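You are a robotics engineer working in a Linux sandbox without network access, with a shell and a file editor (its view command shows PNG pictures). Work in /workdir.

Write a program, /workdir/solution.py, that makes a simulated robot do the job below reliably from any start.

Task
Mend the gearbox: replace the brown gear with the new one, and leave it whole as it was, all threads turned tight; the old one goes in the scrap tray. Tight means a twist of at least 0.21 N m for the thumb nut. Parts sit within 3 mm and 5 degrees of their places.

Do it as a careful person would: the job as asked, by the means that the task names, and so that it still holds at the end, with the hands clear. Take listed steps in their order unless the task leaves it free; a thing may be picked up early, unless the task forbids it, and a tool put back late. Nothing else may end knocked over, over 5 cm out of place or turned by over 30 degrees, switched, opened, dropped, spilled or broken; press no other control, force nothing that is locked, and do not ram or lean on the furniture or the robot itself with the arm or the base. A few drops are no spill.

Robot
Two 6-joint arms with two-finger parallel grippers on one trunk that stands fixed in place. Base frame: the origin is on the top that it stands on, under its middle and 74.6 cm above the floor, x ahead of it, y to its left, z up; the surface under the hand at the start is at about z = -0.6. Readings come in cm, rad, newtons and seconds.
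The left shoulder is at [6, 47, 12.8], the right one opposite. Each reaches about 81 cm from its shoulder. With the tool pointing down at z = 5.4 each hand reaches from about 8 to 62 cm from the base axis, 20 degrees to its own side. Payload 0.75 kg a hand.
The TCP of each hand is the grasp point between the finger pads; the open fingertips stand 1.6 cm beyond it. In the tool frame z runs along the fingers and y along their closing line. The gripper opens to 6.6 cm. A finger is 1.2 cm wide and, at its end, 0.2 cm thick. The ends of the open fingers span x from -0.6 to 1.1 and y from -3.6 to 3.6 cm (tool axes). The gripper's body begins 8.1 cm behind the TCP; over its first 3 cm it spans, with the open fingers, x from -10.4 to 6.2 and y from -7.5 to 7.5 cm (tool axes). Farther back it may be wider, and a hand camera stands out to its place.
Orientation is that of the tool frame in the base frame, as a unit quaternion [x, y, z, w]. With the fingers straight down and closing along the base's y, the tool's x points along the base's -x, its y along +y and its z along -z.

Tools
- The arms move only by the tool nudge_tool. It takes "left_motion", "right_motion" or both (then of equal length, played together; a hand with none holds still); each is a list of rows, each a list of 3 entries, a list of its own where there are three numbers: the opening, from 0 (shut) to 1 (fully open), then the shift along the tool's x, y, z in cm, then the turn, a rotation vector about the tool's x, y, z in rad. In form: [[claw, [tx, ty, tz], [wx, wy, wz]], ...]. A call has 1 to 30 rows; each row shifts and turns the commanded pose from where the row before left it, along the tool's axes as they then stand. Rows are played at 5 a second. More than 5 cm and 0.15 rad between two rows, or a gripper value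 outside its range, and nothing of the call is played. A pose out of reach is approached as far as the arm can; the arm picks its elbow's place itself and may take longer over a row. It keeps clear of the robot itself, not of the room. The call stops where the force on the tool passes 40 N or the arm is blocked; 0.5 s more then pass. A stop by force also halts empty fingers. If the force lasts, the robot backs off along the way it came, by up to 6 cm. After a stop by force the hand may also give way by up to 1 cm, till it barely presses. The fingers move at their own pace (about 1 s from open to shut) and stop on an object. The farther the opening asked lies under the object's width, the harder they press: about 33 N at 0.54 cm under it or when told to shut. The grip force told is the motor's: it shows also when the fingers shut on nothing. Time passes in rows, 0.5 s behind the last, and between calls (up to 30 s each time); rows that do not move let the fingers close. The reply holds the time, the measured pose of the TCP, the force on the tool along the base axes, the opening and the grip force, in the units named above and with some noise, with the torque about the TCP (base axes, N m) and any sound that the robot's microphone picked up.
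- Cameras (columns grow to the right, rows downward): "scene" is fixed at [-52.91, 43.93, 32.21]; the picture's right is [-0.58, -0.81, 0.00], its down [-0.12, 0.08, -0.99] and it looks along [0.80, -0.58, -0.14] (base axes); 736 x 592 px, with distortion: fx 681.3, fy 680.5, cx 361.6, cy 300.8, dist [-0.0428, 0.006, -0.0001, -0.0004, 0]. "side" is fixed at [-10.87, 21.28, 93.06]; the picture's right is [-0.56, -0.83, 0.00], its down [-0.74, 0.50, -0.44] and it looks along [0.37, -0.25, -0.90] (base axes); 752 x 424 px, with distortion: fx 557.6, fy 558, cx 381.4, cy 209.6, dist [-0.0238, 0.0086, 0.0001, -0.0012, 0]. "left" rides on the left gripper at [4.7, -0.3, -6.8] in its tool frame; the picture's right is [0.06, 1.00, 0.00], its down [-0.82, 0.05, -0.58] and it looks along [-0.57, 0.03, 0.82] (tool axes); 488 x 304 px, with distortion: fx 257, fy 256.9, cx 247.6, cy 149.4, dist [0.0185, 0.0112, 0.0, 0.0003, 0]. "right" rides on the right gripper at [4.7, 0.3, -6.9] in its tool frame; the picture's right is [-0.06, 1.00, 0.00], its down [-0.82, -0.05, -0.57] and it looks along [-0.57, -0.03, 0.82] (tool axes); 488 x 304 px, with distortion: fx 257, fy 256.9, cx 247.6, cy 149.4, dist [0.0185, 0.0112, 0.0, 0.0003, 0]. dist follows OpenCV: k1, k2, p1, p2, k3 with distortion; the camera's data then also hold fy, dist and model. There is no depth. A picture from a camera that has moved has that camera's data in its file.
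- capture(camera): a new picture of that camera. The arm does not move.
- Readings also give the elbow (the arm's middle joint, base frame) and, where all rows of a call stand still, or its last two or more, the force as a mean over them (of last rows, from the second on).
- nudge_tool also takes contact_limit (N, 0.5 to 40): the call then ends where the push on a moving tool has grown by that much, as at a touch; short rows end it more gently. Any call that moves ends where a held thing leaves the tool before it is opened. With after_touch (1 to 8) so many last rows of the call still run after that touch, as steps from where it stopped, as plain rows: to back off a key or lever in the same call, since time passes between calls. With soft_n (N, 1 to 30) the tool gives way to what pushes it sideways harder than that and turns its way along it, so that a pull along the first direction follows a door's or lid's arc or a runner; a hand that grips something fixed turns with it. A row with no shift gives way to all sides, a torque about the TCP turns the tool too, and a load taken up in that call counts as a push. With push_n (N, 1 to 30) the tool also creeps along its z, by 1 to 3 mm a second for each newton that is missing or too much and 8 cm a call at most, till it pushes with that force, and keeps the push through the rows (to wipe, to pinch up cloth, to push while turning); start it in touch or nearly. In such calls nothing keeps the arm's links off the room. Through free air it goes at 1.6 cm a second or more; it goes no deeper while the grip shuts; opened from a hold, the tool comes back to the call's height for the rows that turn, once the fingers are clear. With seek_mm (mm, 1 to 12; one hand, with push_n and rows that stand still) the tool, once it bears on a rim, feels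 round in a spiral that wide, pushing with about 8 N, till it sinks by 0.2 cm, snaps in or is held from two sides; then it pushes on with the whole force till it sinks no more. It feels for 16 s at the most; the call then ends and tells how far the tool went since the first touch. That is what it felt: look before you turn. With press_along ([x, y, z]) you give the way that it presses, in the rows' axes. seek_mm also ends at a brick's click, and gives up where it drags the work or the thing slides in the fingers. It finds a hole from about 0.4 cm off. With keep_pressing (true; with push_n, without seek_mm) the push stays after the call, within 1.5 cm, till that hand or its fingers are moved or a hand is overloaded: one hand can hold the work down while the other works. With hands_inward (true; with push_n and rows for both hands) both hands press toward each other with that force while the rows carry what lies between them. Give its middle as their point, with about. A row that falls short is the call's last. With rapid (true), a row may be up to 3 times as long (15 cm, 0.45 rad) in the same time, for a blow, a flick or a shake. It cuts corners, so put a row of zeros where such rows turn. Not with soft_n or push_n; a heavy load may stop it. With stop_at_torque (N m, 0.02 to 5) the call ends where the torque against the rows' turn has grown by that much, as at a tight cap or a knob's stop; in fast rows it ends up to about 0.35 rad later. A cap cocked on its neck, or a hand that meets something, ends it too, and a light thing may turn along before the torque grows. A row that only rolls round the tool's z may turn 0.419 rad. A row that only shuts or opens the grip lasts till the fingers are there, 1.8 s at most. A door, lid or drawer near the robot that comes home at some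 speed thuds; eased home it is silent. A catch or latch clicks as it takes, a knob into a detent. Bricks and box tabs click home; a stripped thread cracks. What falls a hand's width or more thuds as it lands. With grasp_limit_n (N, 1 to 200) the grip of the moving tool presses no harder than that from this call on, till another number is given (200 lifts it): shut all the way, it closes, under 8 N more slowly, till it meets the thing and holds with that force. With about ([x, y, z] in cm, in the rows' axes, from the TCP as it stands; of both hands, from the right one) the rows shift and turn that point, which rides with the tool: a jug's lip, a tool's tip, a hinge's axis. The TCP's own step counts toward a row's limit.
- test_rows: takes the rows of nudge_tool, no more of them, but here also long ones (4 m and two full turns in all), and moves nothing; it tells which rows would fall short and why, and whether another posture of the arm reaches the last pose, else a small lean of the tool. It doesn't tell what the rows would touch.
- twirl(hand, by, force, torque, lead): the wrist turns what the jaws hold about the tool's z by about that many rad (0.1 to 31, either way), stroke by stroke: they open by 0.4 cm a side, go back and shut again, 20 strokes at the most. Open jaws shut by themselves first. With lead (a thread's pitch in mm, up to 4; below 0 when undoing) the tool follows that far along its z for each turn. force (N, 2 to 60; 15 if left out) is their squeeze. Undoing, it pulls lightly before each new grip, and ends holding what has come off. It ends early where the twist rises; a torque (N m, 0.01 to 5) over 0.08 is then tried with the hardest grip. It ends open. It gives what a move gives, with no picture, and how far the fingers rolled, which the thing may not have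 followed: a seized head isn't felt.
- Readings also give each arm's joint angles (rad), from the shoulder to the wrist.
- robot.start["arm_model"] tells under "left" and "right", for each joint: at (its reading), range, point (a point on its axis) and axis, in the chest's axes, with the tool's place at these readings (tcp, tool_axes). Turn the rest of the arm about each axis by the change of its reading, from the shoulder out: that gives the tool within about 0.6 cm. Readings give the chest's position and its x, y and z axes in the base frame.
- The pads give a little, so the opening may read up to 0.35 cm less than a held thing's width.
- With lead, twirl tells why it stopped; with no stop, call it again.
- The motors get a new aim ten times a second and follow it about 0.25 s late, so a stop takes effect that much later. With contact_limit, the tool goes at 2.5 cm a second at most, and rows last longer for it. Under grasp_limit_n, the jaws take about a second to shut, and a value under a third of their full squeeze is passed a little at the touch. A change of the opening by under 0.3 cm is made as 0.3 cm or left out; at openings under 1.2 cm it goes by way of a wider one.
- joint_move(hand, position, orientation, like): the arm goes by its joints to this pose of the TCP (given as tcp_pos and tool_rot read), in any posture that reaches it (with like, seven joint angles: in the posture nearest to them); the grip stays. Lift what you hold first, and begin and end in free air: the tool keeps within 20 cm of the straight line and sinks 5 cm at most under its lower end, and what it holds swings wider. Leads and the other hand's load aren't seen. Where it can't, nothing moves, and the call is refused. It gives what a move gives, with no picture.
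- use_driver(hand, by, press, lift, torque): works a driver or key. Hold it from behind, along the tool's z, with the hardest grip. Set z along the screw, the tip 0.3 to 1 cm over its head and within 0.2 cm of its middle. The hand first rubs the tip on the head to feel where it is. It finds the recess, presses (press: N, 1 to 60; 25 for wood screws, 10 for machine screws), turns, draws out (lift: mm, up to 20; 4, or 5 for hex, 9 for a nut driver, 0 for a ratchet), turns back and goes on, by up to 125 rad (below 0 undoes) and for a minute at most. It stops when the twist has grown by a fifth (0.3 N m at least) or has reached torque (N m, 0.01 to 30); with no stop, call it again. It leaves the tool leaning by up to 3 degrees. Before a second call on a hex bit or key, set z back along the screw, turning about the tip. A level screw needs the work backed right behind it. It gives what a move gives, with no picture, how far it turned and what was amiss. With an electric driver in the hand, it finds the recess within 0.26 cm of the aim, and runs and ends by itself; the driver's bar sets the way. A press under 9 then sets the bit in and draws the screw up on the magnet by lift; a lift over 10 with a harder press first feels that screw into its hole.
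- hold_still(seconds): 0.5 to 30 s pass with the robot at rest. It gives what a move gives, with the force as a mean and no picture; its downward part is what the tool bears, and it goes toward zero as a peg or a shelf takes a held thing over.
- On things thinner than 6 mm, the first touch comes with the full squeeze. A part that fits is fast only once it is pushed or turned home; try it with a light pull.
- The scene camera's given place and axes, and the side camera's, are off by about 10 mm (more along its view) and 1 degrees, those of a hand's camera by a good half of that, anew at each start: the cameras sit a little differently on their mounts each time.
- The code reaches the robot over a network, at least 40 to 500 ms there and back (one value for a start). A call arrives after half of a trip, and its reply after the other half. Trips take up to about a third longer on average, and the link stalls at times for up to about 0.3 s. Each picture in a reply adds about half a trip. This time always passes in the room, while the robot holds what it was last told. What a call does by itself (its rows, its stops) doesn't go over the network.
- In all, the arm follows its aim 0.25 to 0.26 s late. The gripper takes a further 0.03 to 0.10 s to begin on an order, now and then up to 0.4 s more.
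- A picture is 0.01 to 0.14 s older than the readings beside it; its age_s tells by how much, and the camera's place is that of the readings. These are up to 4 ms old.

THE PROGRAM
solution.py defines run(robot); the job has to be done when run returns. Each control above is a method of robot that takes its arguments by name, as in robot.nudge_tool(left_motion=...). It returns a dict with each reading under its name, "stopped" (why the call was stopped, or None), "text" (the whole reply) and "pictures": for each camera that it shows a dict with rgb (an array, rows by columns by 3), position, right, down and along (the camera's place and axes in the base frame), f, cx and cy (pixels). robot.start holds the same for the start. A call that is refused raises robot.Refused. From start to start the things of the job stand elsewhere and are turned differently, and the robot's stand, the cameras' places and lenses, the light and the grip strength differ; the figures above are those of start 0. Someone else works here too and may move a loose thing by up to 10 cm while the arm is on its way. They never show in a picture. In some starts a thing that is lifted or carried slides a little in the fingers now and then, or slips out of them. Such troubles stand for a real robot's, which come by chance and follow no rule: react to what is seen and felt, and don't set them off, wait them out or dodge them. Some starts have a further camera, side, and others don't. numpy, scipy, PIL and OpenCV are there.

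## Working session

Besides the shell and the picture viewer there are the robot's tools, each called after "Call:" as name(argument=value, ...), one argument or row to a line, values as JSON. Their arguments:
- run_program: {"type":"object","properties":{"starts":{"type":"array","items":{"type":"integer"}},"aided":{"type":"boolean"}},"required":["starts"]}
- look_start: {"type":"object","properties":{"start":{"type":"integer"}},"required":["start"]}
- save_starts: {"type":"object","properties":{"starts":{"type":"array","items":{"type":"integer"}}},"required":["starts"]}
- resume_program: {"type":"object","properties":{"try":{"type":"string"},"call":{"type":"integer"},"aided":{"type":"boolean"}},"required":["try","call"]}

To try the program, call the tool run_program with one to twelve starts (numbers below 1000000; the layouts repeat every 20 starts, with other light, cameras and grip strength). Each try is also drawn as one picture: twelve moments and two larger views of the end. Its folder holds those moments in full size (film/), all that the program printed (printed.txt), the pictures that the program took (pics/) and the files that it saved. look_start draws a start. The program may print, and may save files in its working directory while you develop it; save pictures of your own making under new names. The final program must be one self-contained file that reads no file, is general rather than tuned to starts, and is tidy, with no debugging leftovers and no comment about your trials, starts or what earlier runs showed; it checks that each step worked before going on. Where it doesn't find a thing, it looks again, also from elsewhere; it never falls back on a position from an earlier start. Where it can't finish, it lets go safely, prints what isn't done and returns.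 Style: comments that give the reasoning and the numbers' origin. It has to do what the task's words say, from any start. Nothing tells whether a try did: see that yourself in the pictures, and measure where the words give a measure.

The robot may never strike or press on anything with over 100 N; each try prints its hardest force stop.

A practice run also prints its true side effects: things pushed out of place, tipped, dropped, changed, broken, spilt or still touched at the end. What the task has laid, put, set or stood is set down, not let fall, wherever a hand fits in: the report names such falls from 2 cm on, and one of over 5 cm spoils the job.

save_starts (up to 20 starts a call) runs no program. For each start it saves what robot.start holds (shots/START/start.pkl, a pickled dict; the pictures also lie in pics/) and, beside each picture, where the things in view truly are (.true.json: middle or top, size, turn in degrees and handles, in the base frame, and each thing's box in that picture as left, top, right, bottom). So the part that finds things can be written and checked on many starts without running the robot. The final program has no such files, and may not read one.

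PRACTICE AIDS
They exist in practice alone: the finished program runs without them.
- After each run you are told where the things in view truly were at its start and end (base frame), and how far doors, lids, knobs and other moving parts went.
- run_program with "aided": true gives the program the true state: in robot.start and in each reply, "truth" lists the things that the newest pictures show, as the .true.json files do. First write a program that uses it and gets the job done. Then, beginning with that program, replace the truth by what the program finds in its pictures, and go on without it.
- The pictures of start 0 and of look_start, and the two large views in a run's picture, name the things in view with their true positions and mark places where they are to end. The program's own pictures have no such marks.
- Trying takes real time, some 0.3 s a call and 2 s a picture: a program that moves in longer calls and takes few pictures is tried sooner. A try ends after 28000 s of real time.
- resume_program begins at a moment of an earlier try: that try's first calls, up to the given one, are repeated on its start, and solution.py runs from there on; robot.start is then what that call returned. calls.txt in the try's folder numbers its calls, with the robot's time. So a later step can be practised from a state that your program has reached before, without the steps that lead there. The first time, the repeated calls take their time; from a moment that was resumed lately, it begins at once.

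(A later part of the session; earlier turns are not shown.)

Call:
run_program(
  starts=[400,401,402,403,404,405,406,407,408,409],
)

```text
start 400: the program ran to its end; ended at 1842 s after 748 calls; force stops 0; side effects: none; picture: runs/063_start400/film.png
truly, at the start (base frame, cm): brass pinion middle [21.2, 15.6, 3.9], turned -87.0 degrees; large gear middle [21.7, 5.5, 2.5], turned -87.0 degrees; new gear middle [10.6, -13.8, 1.1], turned 84.0 degrees; bridge bar middle [21.4, 10.1, 4.3], turned -87.0 degrees; hand wheel middle [21.2, 15.6, 7.7], turned -87.0 degrees; thumb nut middle [20.9, 20.9, 5.7], turned -87.0 degrees; thumb nut middle [21.9, -0.7, 5.7], turned -87.0 degrees; brown gear middle [21.4, 11.6, 2.5], turned -87.0 degrees; scrap top [26.9, -12.6, 0.3], turned 104.0 degrees; leaflet middle [49.2, 11.8, 13.2], turned -75.0 degrees; scrap tray middle [26.9, -12.6, 1.1], turned 104.0 degrees
truly, at the end (base frame, cm): brass pinion middle [21.2, 15.6, 3.9], turned -87.0 degrees; large gear middle [21.6, 5.5, 2.5], turned -83.0 degrees; new gear middle [21.3, 11.5, 2.5], turned -54.0 degrees; bridge bar middle [21.4, 10.2, 4.3], turned -88.0 degrees; hand wheel middle [21.2, 15.6, 7.7], turned -87.0 degrees; thumb nut middle [20.9, 20.9, 5.7], turned -134.0 degrees; thumb nut middle [21.9, -0.7, 5.7], turned -172.0 degrees; brown gear middle [27.2, -12.8, 1.5], turned 73.0 degrees; scrap top [26.9, -12.6, 0.3], turned 104.0 degrees; scrap tray middle [26.9, -12.6, 1.1], turned 104.0 degrees; leaflet middle [49.2, 11.8, 13.2], turned -75.0 degrees
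trying again: the bridge bar slipped out of the fingers
thumb nut tightened to 0.44 N m
thumb nut tightened to 0.45 N m
done

start 401: the program ran to its end; ended at 1680 s after 760 calls; force stops 0; side effects: none; picture: runs/063_start401/film.png
truly, at the start (base frame, cm): brass pinion middle [10.7, 2.2, 3.3], turned -91.0 degrees; large gear middle [10.5, -7.9, 1.8], turned -91.0 degrees; new gear middle [20.9, -14.7, 0.4], turned -25.0 degrees; bridge bar middle [10.6, -3.3, 3.7], turned -91.0 degrees; hand wheel middle [10.7, 2.2, 7.0], turned -91.0 degrees; thumb nut middle [10.7, 7.5, 5.0], turned -91.0 degrees; thumb nut middle [10.5, -14.1, 5.0], turned -91.0 degrees; brown gear middle [10.6, -1.9, 1.8], turned -91.0 degrees; scrap top [3.2, -27.9, -0.4], turned -173.0 degrees; oil can middle [48.9, -53.8, 8.5], turned -79.0 degrees; scrap tray middle [3.2, -27.9, 0.5], turned -173.0 degrees; leaflet middle [43.9, 7.6, 12.5], turned -92.0 degrees
truly, at the end (base frame, cm): brass pinion middle [10.7, 2.2, 3.3], turned -91.0 degrees; large gear middle [10.5, -7.9, 1.8], turned -91.0 degrees; new gear middle [10.6, -1.9, 1.8], turned 178.0 degrees; bridge bar middle [10.7, -3.4, 3.7], turned -91.0 degrees; hand wheel middle [10.6, 2.2, 7.0], turned -91.0 degrees; thumb nut middle [10.7, 7.5, 5.0], turned 53.0 degrees; thumb nut middle [10.5, -14.1, 5.0], turned 159.0 degrees; brown gear middle [3.5, -27.4, 0.8], turned 34.0 degrees; scrap top [3.2, -27.9, -0.4], turned -173.0 degrees; scrap tray middle [3.2, -27.9, 0.5], turned -173.0 degrees; oil can middle [48.9, -53.8, 8.5], turned -79.0 degrees; leaflet middle [43.9, 7.6, 12.5], turned -92.0 degrees
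thumb nut tightened to 0.51 N m
thumb nut tightened to 0.54 N m
done

start 402: the program ran to its end; ended at 1753 s after 696 calls; force stops 0; side effects: none; picture: runs/063_start402/film.png
truly, at the start (base frame, cm): brass pinion middle [32.4, 20.0, 3.2], turned -85.0 degrees; large gear middle [33.4, 9.9, 1.7], turned -85.0 degrees; new gear middle [12.8, -6.1, 0.3], turned -29.0 degrees; bridge bar middle [33.0, 14.5, 3.6], turned -85.0 degrees; hand wheel middle [32.4, 20.0, 6.9], turned -85.0 degrees; thumb nut middle [32.0, 25.2, 4.9], turned -85.0 degrees; thumb nut middle [33.9, 3.7, 4.9], turned -85.0 degrees; brown gear middle [32.8, 15.9, 1.7], turned -85.0 degrees; scrap top [44.8, -15.7, -0.5], turned 70.0 degrees; leaflet middle [57.7, 27.5, 12.4], turned -75.0 degrees; scrap tray middle [44.8, -15.7, 0.4], turned 70.0 degrees
truly, at the end (base frame, cm): brass pinion middle [32.4, 20.0, 3.2], turned -84.0 degrees; large gear middle [33.4, 9.9, 1.7], turned -85.0 degrees; new gear middle [32.8, 15.9, 1.7], turned -175.0 degrees; bridge bar middle [33.0, 14.5, 3.6], turned -85.0 degrees; hand wheel middle [32.4, 20.0, 6.9], turned -85.0 degrees; thumb nut middle [32.0, 25.2, 4.9], turned -162.0 degrees; thumb nut middle [33.9, 3.7, 4.9], turned -173.0 degrees; brown gear middle [45.1, -15.9, 0.7], turned 122.0 degrees; scrap top [44.8, -15.7, -0.5], turned 70.0 degrees; leaflet middle [57.7, 27.5, 12.4], turned -75.0 degrees; scrap tray middle [44.8, -15.7, 0.4], turned 70.0 degrees
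trying again: the brown gear is not where it was
thumb nut tightened to 0.51 N m
thumb nut tightened to 0.47 N m
done

start 403: the program ran to its end; ended at 1669 s after 723 calls; force stops 0; side effects: none; picture: runs/063_start403/film.png
truly, at the start (base frame, cm): brass pinion middle [10.4, 14.8, 3.3], turned -77.0 degrees; large gear middle [12.7, 5.0, 1.9], turned -77.0 degrees; new gear middle [25.9, 9.0, 0.5], turned 76.0 degrees; bridge bar middle [11.7, 9.5, 3.7], turned -77.0 degrees; hand wheel middle [10.4, 14.8, 7.1], turned -77.0 degrees; thumb nut middle [9.2, 20.0, 5.0], turned -77.0 degrees; thumb nut middle [14.2, -1.0, 5.0], turned -77.0 degrees; brown gear middle [11.3, 10.9, 1.9], turned -77.0 degrees; scrap top [14.1, -19.7, -0.3], turned -106.0 degrees; leaflet middle [46.8, 10.9, 12.5], turned -79.0 degrees; oil can middle [61.2, -30.0, 8.5], turned -65.0 degrees; scrap tray middle [14.1, -19.7, 0.5], turned -106.0 degrees
truly, at the end (base frame, cm): brass pinion middle [10.4, 14.8, 3.3], turned -76.0 degrees; large gear middle [12.7, 5.0, 1.9], turned -77.0 degrees; new gear middle [11.3, 10.9, 1.9], turned -167.0 degrees; bridge bar middle [11.7, 9.5, 3.7], turned -76.0 degrees; hand wheel middle [10.4, 14.8, 7.1], turned -76.0 degrees; thumb nut middle [9.2, 20.0, 5.0], turned -119.0 degrees; thumb nut middle [14.2, -1.0, 5.1], turned -178.0 degrees; brown gear middle [15.1, -19.1, 0.9], turned 103.0 degrees; scrap top [14.1, -19.7, -0.3], turned -106.0 degrees; scrap tray middle [14.1, -19.7, 0.5], turned -106.0 degrees; leaflet middle [46.8, 10.9, 12.5], turned -79.0 degrees
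trying again: the new gear is not where it was
thumb nut tightened to 0.54 N m
thumb nut tightened to 0.39 N m
done

start 404: the program ran to its end; ended at 1735 s after 681 calls; force stops 0; side effects: none; picture: runs/063_start404/film.png
truly, at the start (base frame, cm): brass pinion middle [33.9, 14.9, 3.3], turned -90.0 degrees; large gear middle [33.8, 4.8, 1.8], turned -90.0 degrees; new gear middle [15.3, -4.7, 0.4], turned 34.0 degrees; bridge bar middle [33.8, 9.4, 3.7], turned -90.0 degrees; hand wheel middle [33.9, 14.9, 7.0], turned -90.0 degrees; thumb nut middle [33.9, 20.2, 5.0], turned -90.0 degrees; thumb nut middle [33.7, -1.4, 5.0], turned -90.0 degrees; brown gear middle [33.8, 10.8, 1.8], turned -90.0 degrees; scrap top [33.6, -20.2, -0.4], turned 106.0 degrees; scrap tray middle [33.6, -20.2, 0.5], turned 106.0 degrees; leaflet middle [60.9, 6.8, 12.5], turned -79.0 degrees
truly, at the end (base frame, cm): brass pinion middle [33.9, 14.8, 3.3], turned -91.0 degrees; large gear middle [33.8, 4.8, 1.8], turned -90.0 degrees; new gear middle [33.8, 10.8, 1.8], turned -91.0 degrees; bridge bar middle [33.8, 9.4, 3.7], turned -90.0 degrees; hand wheel middle [33.8, 14.8, 7.0], turned -90.0 degrees; thumb nut middle [33.9, 20.2, 5.0], turned -167.0 degrees; thumb nut middle [33.7, -1.4, 5.0], turned 123.0 degrees; brown gear middle [33.6, -19.6, 0.8], turned 47.0 degrees; scrap top [33.6, -20.2, -0.4], turned 106.0 degrees; scrap tray middle [33.6, -20.2, 0.5], turned 106.0 degrees
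thumb nut tightened to 0.53 N m
thumb nut tightened to 0.46 N m
done

start 405: the program ran to its end; ended at 1868 s after 698 calls; force stops 0; side effects: none; picture: runs/063_start405/film.png
truly, at the start (base frame, cm): brass pinion middle [22.9, 12.4, 3.1], turned -86.0 degrees; large gear middle [23.6, 2.4, 1.6], turned -86.0 degrees; new gear middle [8.8, 0.9, 0.2], turned -169.0 degrees; bridge bar middle [23.3, 7.0, 3.5], turned -86.0 degrees; hand wheel middle [22.9, 12.4, 6.8], turned -86.0 degrees; thumb nut middle [22.5, 17.7, 4.8], turned -86.0 degrees; thumb nut middle [24.1, -3.8, 4.8], turned -86.0 degrees; brown gear middle [23.2, 8.4, 1.6], turned -86.0 degrees; scrap top [14.4, -18.6, -0.6], turned -16.0 degrees; leaflet middle [43.8, 20.6, 12.3], turned -80.0 degrees; scrap tray middle [14.4, -18.6, 0.3], turned -16.0 degrees
truly, at the end (base frame, cm): brass pinion middle [22.9, 12.5, 3.1], turned -86.0 degrees; large gear middle [23.6, 2.4, 1.6], turned -86.0 degrees; new gear middle [23.2, 8.4, 1.6], turned 93.0 degrees; bridge bar middle [23.3, 7.0, 3.5], turned -86.0 degrees; hand wheel middle [23.0, 12.5, 6.8], turned -87.0 degrees; thumb nut middle [22.5, 17.7, 4.8], turned 152.0 degrees; thumb nut middle [24.1, -3.8, 4.8], turned 174.0 degrees; brown gear middle [14.7, -18.5, 0.6], turned 74.0 degrees; scrap top [14.4, -18.6, -0.6], turned -16.0 degrees; leaflet middle [43.8, 20.6, 12.3], turned -80.0 degrees; scrap tray middle [14.4, -18.6, 0.3], turned -16.0 degrees
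thumb nut tightened to 0.44 N m
thumb nut tightened to 0.46 N m
done

start 406: the program ran to its end; ended at 1628 s after 724 calls; force stops 0; side effects: none; picture: runs/063_start406/film.png
truly, at the start (base frame, cm): brass pinion middle [28.6, 14.2, 3.6], turned -95.0 degrees; large gear middle [27.6, 4.1, 2.1], turned -95.0 degrees; new gear middle [3.7, -11.7, 0.7], turned -175.0 degrees; bridge bar middle [28.1, 8.7, 4.0], turned -95.0 degrees; hand wheel middle [28.6, 14.2, 7.3], turned -95.0 degrees; thumb nut middle [29.0, 19.5, 5.3], turned -95.0 degrees; thumb nut middle [27.1, -2.0, 5.3], turned -95.0 degrees; brown gear middle [28.2, 10.2, 2.1], turned -95.0 degrees; scrap top [31.0, -15.9, -0.1], turned 111.0 degrees; scrap tray middle [31.0, -15.9, 0.8], turned 111.0 degrees; leaflet middle [52.9, 5.5, 12.8], turned -95.0 degrees
truly, at the end (base frame, cm): brass pinion middle [28.6, 14.2, 3.6], turned -95.0 degrees; large gear middle [27.7, 4.1, 2.1], turned -98.0 degrees; new gear middle [28.2, 10.2, 2.1], turned 104.0 degrees; bridge bar middle [28.0, 8.8, 4.0], turned -95.0 degrees; hand wheel middle [28.6, 14.2, 7.3], turned -95.0 degrees; thumb nut middle [29.0, 19.5, 5.3], turned -170.0 degrees; thumb nut middle [27.1, -2.0, 5.3], turned 180.0 degrees; brown gear middle [31.7, -15.9, 1.1], turned 109.0 degrees; scrap top [31.0, -15.9, -0.1], turned 111.0 degrees; scrap tray middle [31.0, -15.9, 0.8], turned 111.0 degrees
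thumb nut tightened to 0.43 N m
thumb nut tightened to 0.43 N m
done

start 407: the program ran to its end; ended at 1748 s after 672 calls; force stops 0; side effects: none; picture: runs/063_start407/film.png
truly, at the start (base frame, cm): brass pinion middle [18.3, 20.1, 3.3], turned -76.0 degrees; large gear middle [20.8, 10.3, 1.9], turned -76.0 degrees; new gear middle [8.4, -7.8, 0.5], turned -83.0 degrees; bridge bar middle [19.7, 14.8, 3.7], turned -76.0 degrees; hand wheel middle [18.3, 20.1, 7.1], turned -76.0 degrees; thumb nut middle [17.0, 25.2, 5.1], turned -76.0 degrees; thumb nut middle [22.3, 4.3, 5.1], turned -76.0 degrees; brown gear middle [19.3, 16.2, 1.9], turned -76.0 degrees; scrap top [30.1, -15.1, -0.3], turned -82.0 degrees; leaflet middle [38.9, 34.1, 12.6], turned -71.0 degrees; scrap tray middle [30.1, -15.1, 0.5], turned -82.0 degrees
truly, at the end (base frame, cm): brass pinion middle [18.3, 20.1, 3.3], turned -74.0 degrees; large gear middle [20.8, 10.3, 1.9], turned -76.0 degrees; new gear middle [19.3, 16.2, 1.9], turned -148.0 degrees; bridge bar middle [19.6, 14.8, 3.7], turned -75.0 degrees; hand wheel middle [18.4, 20.1, 7.1], turned -75.0 degrees; thumb nut middle [17.0, 25.2, 5.1], turned -136.0 degrees; thumb nut middle [22.3, 4.3, 5.1], turned -176.0 degrees; brown gear middle [30.3, -15.2, 0.9], turned 97.0 degrees; scrap top [30.1, -15.1, -0.3], turned -82.0 degrees; leaflet middle [38.9, 34.1, 12.6], turned -71.0 degrees; scrap tray middle [30.1, -15.1, 0.5], turned -82.0 degrees
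thumb nut tightened to 0.47 N m
thumb nut tightened to 0.43 N m
trying again: the hand wheel is not where it was
done

start 408: the program ran to its end; ended at 1597 s after 677 calls; force stops 0; side effects: none; picture: runs/063_start408/film.png
truly, at the start (base frame, cm): brass pinion middle [18.1, 7.2, 3.4], turned -99.0 degrees; large gear middle [16.5, -2.8, 1.9], turned -99.0 degrees; new gear middle [0.0, -19.5, 0.5], turned 151.0 degrees; bridge bar middle [17.2, 1.7, 3.8], turned -99.0 degrees; hand wheel middle [18.1, 7.2, 7.1], turned -99.0 degrees; thumb nut middle [19.0, 12.4, 5.1], turned -99.0 degrees; thumb nut middle [15.5, -8.9, 5.1], turned -99.0 degrees; brown gear middle [17.5, 3.2, 1.9], turned -99.0 degrees; scrap top [21.1, -23.1, -0.3], turned -106.0 degrees; leaflet middle [45.0, -3.5, 12.6], turned -109.0 degrees; oil can middle [47.7, -53.8, 8.6], turned -87.0 degrees; scrap tray middle [21.1, -23.1, 0.6], turned -106.0 degrees
truly, at the end (base frame, cm): brass pinion middle [18.1, 7.2, 3.4], turned -99.0 degrees; large gear middle [16.5, -2.8, 1.9], turned -99.0 degrees; new gear middle [17.5, 3.2, 1.9], turned -171.0 degrees; bridge bar middle [17.2, 1.8, 3.8], turned -99.0 degrees; hand wheel middle [18.1, 7.2, 7.1], turned -99.0 degrees; thumb nut middle [19.0, 12.4, 5.1], turned 135.0 degrees; thumb nut middle [15.5, -8.9, 5.1], turned 173.0 degrees; brown gear middle [21.4, -23.0, 0.9], turned -77.0 degrees; scrap top [21.1, -23.1, -0.3], turned -106.0 degrees; scrap tray middle [21.1, -23.1, 0.6], turned -106.0 degrees; oil can middle [47.7, -53.8, 8.6], turned -87.0 degrees
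thumb nut tightened to 0.56 N m
thumb nut tightened to 0.51 N m
done

start 409: the program ran to its end; ended at 1705 s after 721 calls; force stops 0; side effects: none; picture: runs/063_start409/film.png
truly, at the start (base frame, cm): brass pinion middle [31.9, 12.5, 3.8], turned -84.0 degrees; large gear middle [32.9, 2.5, 2.4], turned -84.0 degrees; new gear middle [13.3, -7.0, 1.0], turned 44.0 degrees; bridge bar middle [32.4, 7.0, 4.2], turned -84.0 degrees; hand wheel middle [31.9, 12.5, 7.6], turned -84.0 degrees; thumb nut middle [31.4, 17.8, 5.5], turned -84.0 degrees; thumb nut middle [33.5, -3.7, 5.5], turned -84.0 degrees; brown gear middle [32.3, 8.5, 2.4], turned -84.0 degrees; scrap top [47.2, -11.0, 0.2], turned 72.0 degrees; scrap tray middle [47.2, -11.0, 1.0], turned 72.0 degrees; leaflet middle [67.2, 5.9, 13.0], turned -87.0 degrees
truly, at the end (base frame, cm): brass pinion middle [31.9, 12.5, 3.8], turned -85.0 degrees; large gear middle [32.9, 2.5, 2.4], turned -84.0 degrees; new gear middle [32.3, 8.5, 2.4], turned -84.0 degrees; bridge bar middle [32.4, 7.0, 4.2], turned -84.0 degrees; hand wheel middle [31.9, 12.6, 7.6], turned -85.0 degrees; thumb nut middle [31.4, 17.8, 5.5], turned -164.0 degrees; thumb nut middle [33.5, -3.7, 5.6], turned -139.0 degrees; brown gear middle [47.6, -10.8, 1.4], turned 73.0 degrees; scrap top [47.2, -11.0, 0.2], turned 72.0 degrees
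trying again: the bridge bar is not where it was
thumb nut tightened to 0.46 N m
thumb nut tightened to 0.53 N m
done
```

View /workdir/runs/063_start400/film.png

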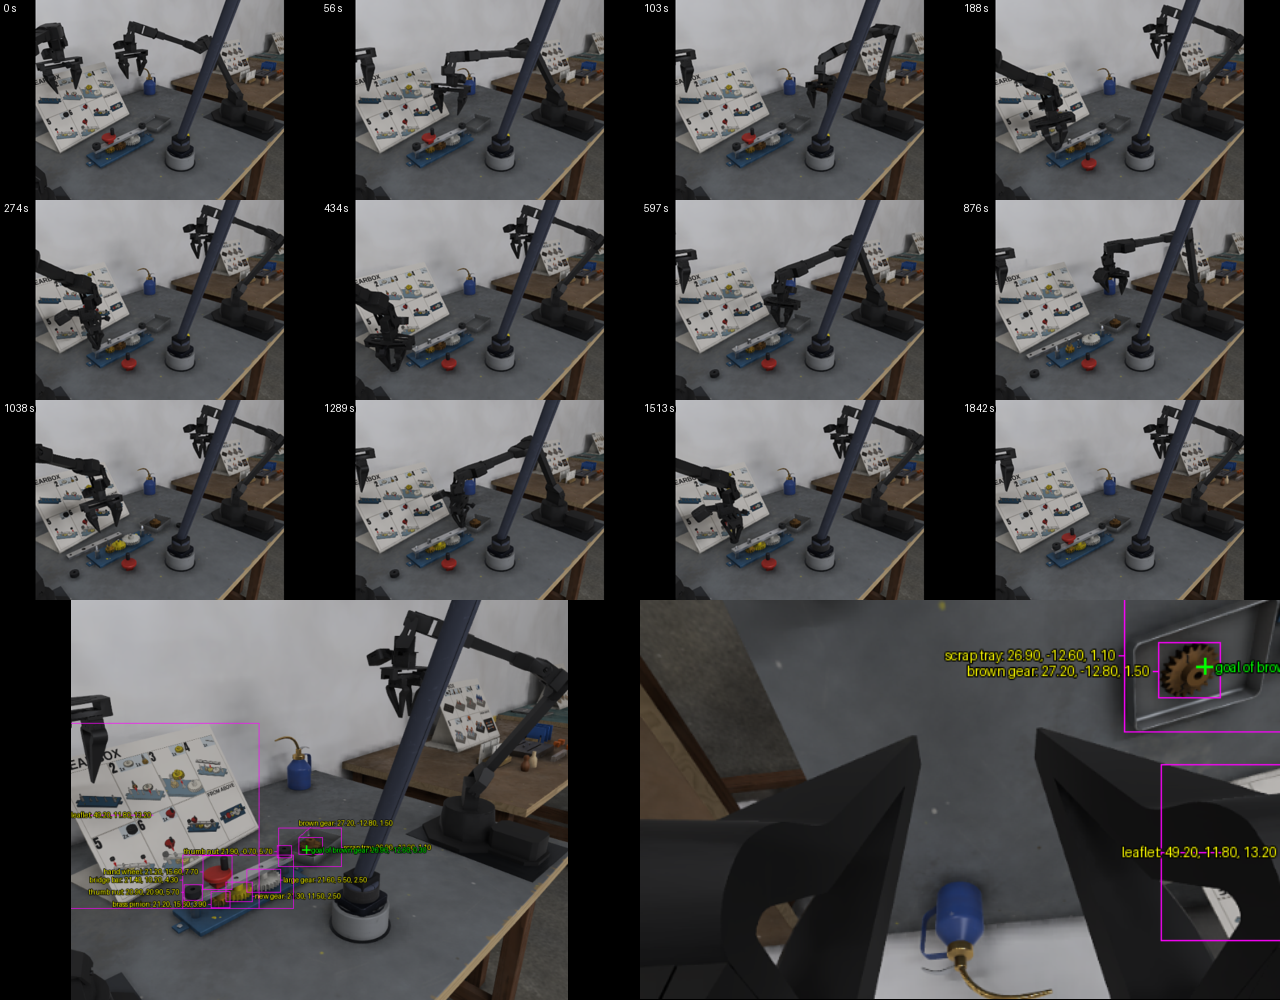

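View /workdir/runs/063_start403/film.png

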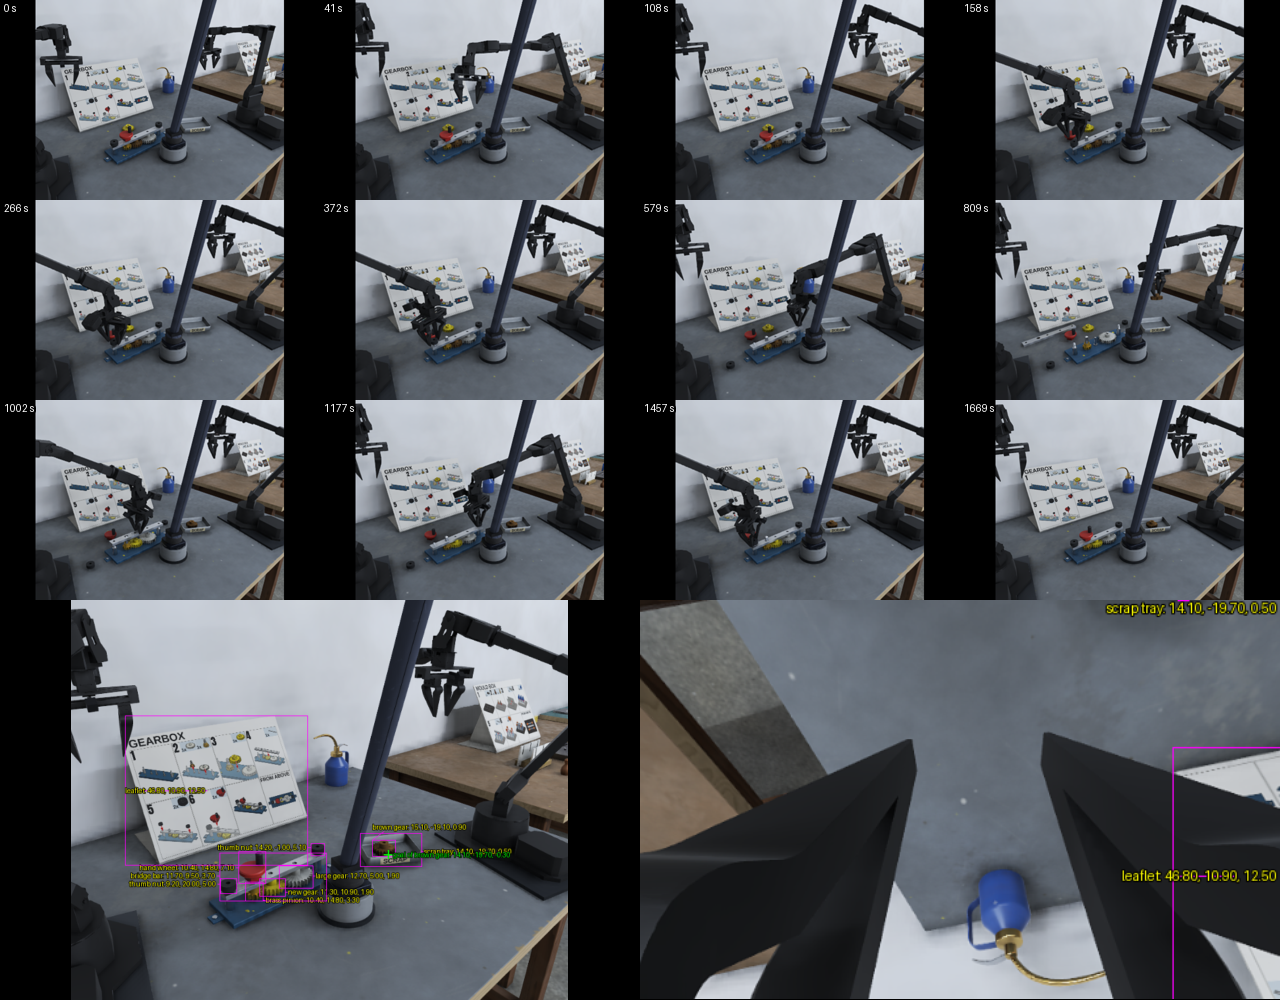

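```bash
cd /workdir && cmp solution.py dev/final_v4.py && echo unchanged; for d in runs/062_start41* runs/063_start40*; do echo "$d: $(tr '\n' '|' < $d/printed.txt)"; done; ls runs/063_start403
```

```text
unchanged
runs/062_start410: thumb nut tightened to 0.50 N m|thumb nut tightened to 0.43 N m|done|
runs/062_start411: thumb nut tightened to 0.43 N m|thumb nut tightened to 0.45 N m|done|
runs/062_start412: thumb nut tightened to 0.55 N m|thumb nut tightened to 0.48 N m|done|
runs/062_start413: thumb nut tightened to 0.43 N m|thumb nut tightened to 0.45 N m|trying again: the hand wheel is not where it was|done|
runs/062_start414: thumb nut tightened to 0.46 N m|thumb nut tightened to 0.47 N m|done|
runs/062_start415: trying again: the thumb nut is not where it was|thumb nut tightened to 0.48 N m|thumb nut tightened to 0.48 N m|done|
runs/062_start416: thumb nut tightened to 0.45 N m|thumb nut tightened to 0.45 N m|done|
runs/062_start417: thumb nut tightened to 0.42 N m|thumb nut tightened to 0.55 N m|done|
runs/062_start418: thumb nut tightened to 0.45 N m|thumb nut tightened to 0.47 N m|done|
runs/062_start419: trying again: the bridge bar slipped out of the fingers|thumb nut tightened to 0.43 N m|thumb nut tightened to 0.48 N m|done|
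runs/063_start400: trying again: the bridge bar slipped out of the fingers|thumb nut tightened to 0.44 N m|thumb nut tightened to 0.45 N m|done|
runs/063_start401: thumb nut tightened to 0.51 N m|thumb nut tightened to 0.54 N m|done|
runs/063_start402: trying again: the brown gear is not where it was|thumb nut tightened to 0.51 N m|thumb nut tightened to 0.47 N m|done|
runs/063_start403: trying again: the new gear is not where it was|thumb nut tightened to 0.54 N m|thumb nut tightened to 0.39 N m|done|
runs/063_start404: thumb nut tightened to 0.53 N m|thumb nut tightened to 0.46 N m|done|
runs/063_start405: thumb nut tightened to 0.44 N m|thumb nut tightened to 0.46 N m|done|
runs/063_start406: thumb nut tightened to 0.43 N m|thumb nut tightened to 0.43 N m|done|
runs/063_start407: thumb nut tightened to 0.47 N m|thumb nut tightened to 0.43 N m|trying again: the hand wheel is not where it was|done|
runs/063_start408: thumb nut tightened to 0.56 N m|thumb nut tightened to 0.51 N m|done|
runs/063_start409: trying again: the bridge bar is not where it was|thumb nut tightened to 0.46 N m|thumb nut tightened to 0.53 N m|done|
calls.txt
film
film.png
pics
printed.txt
solution.py
```

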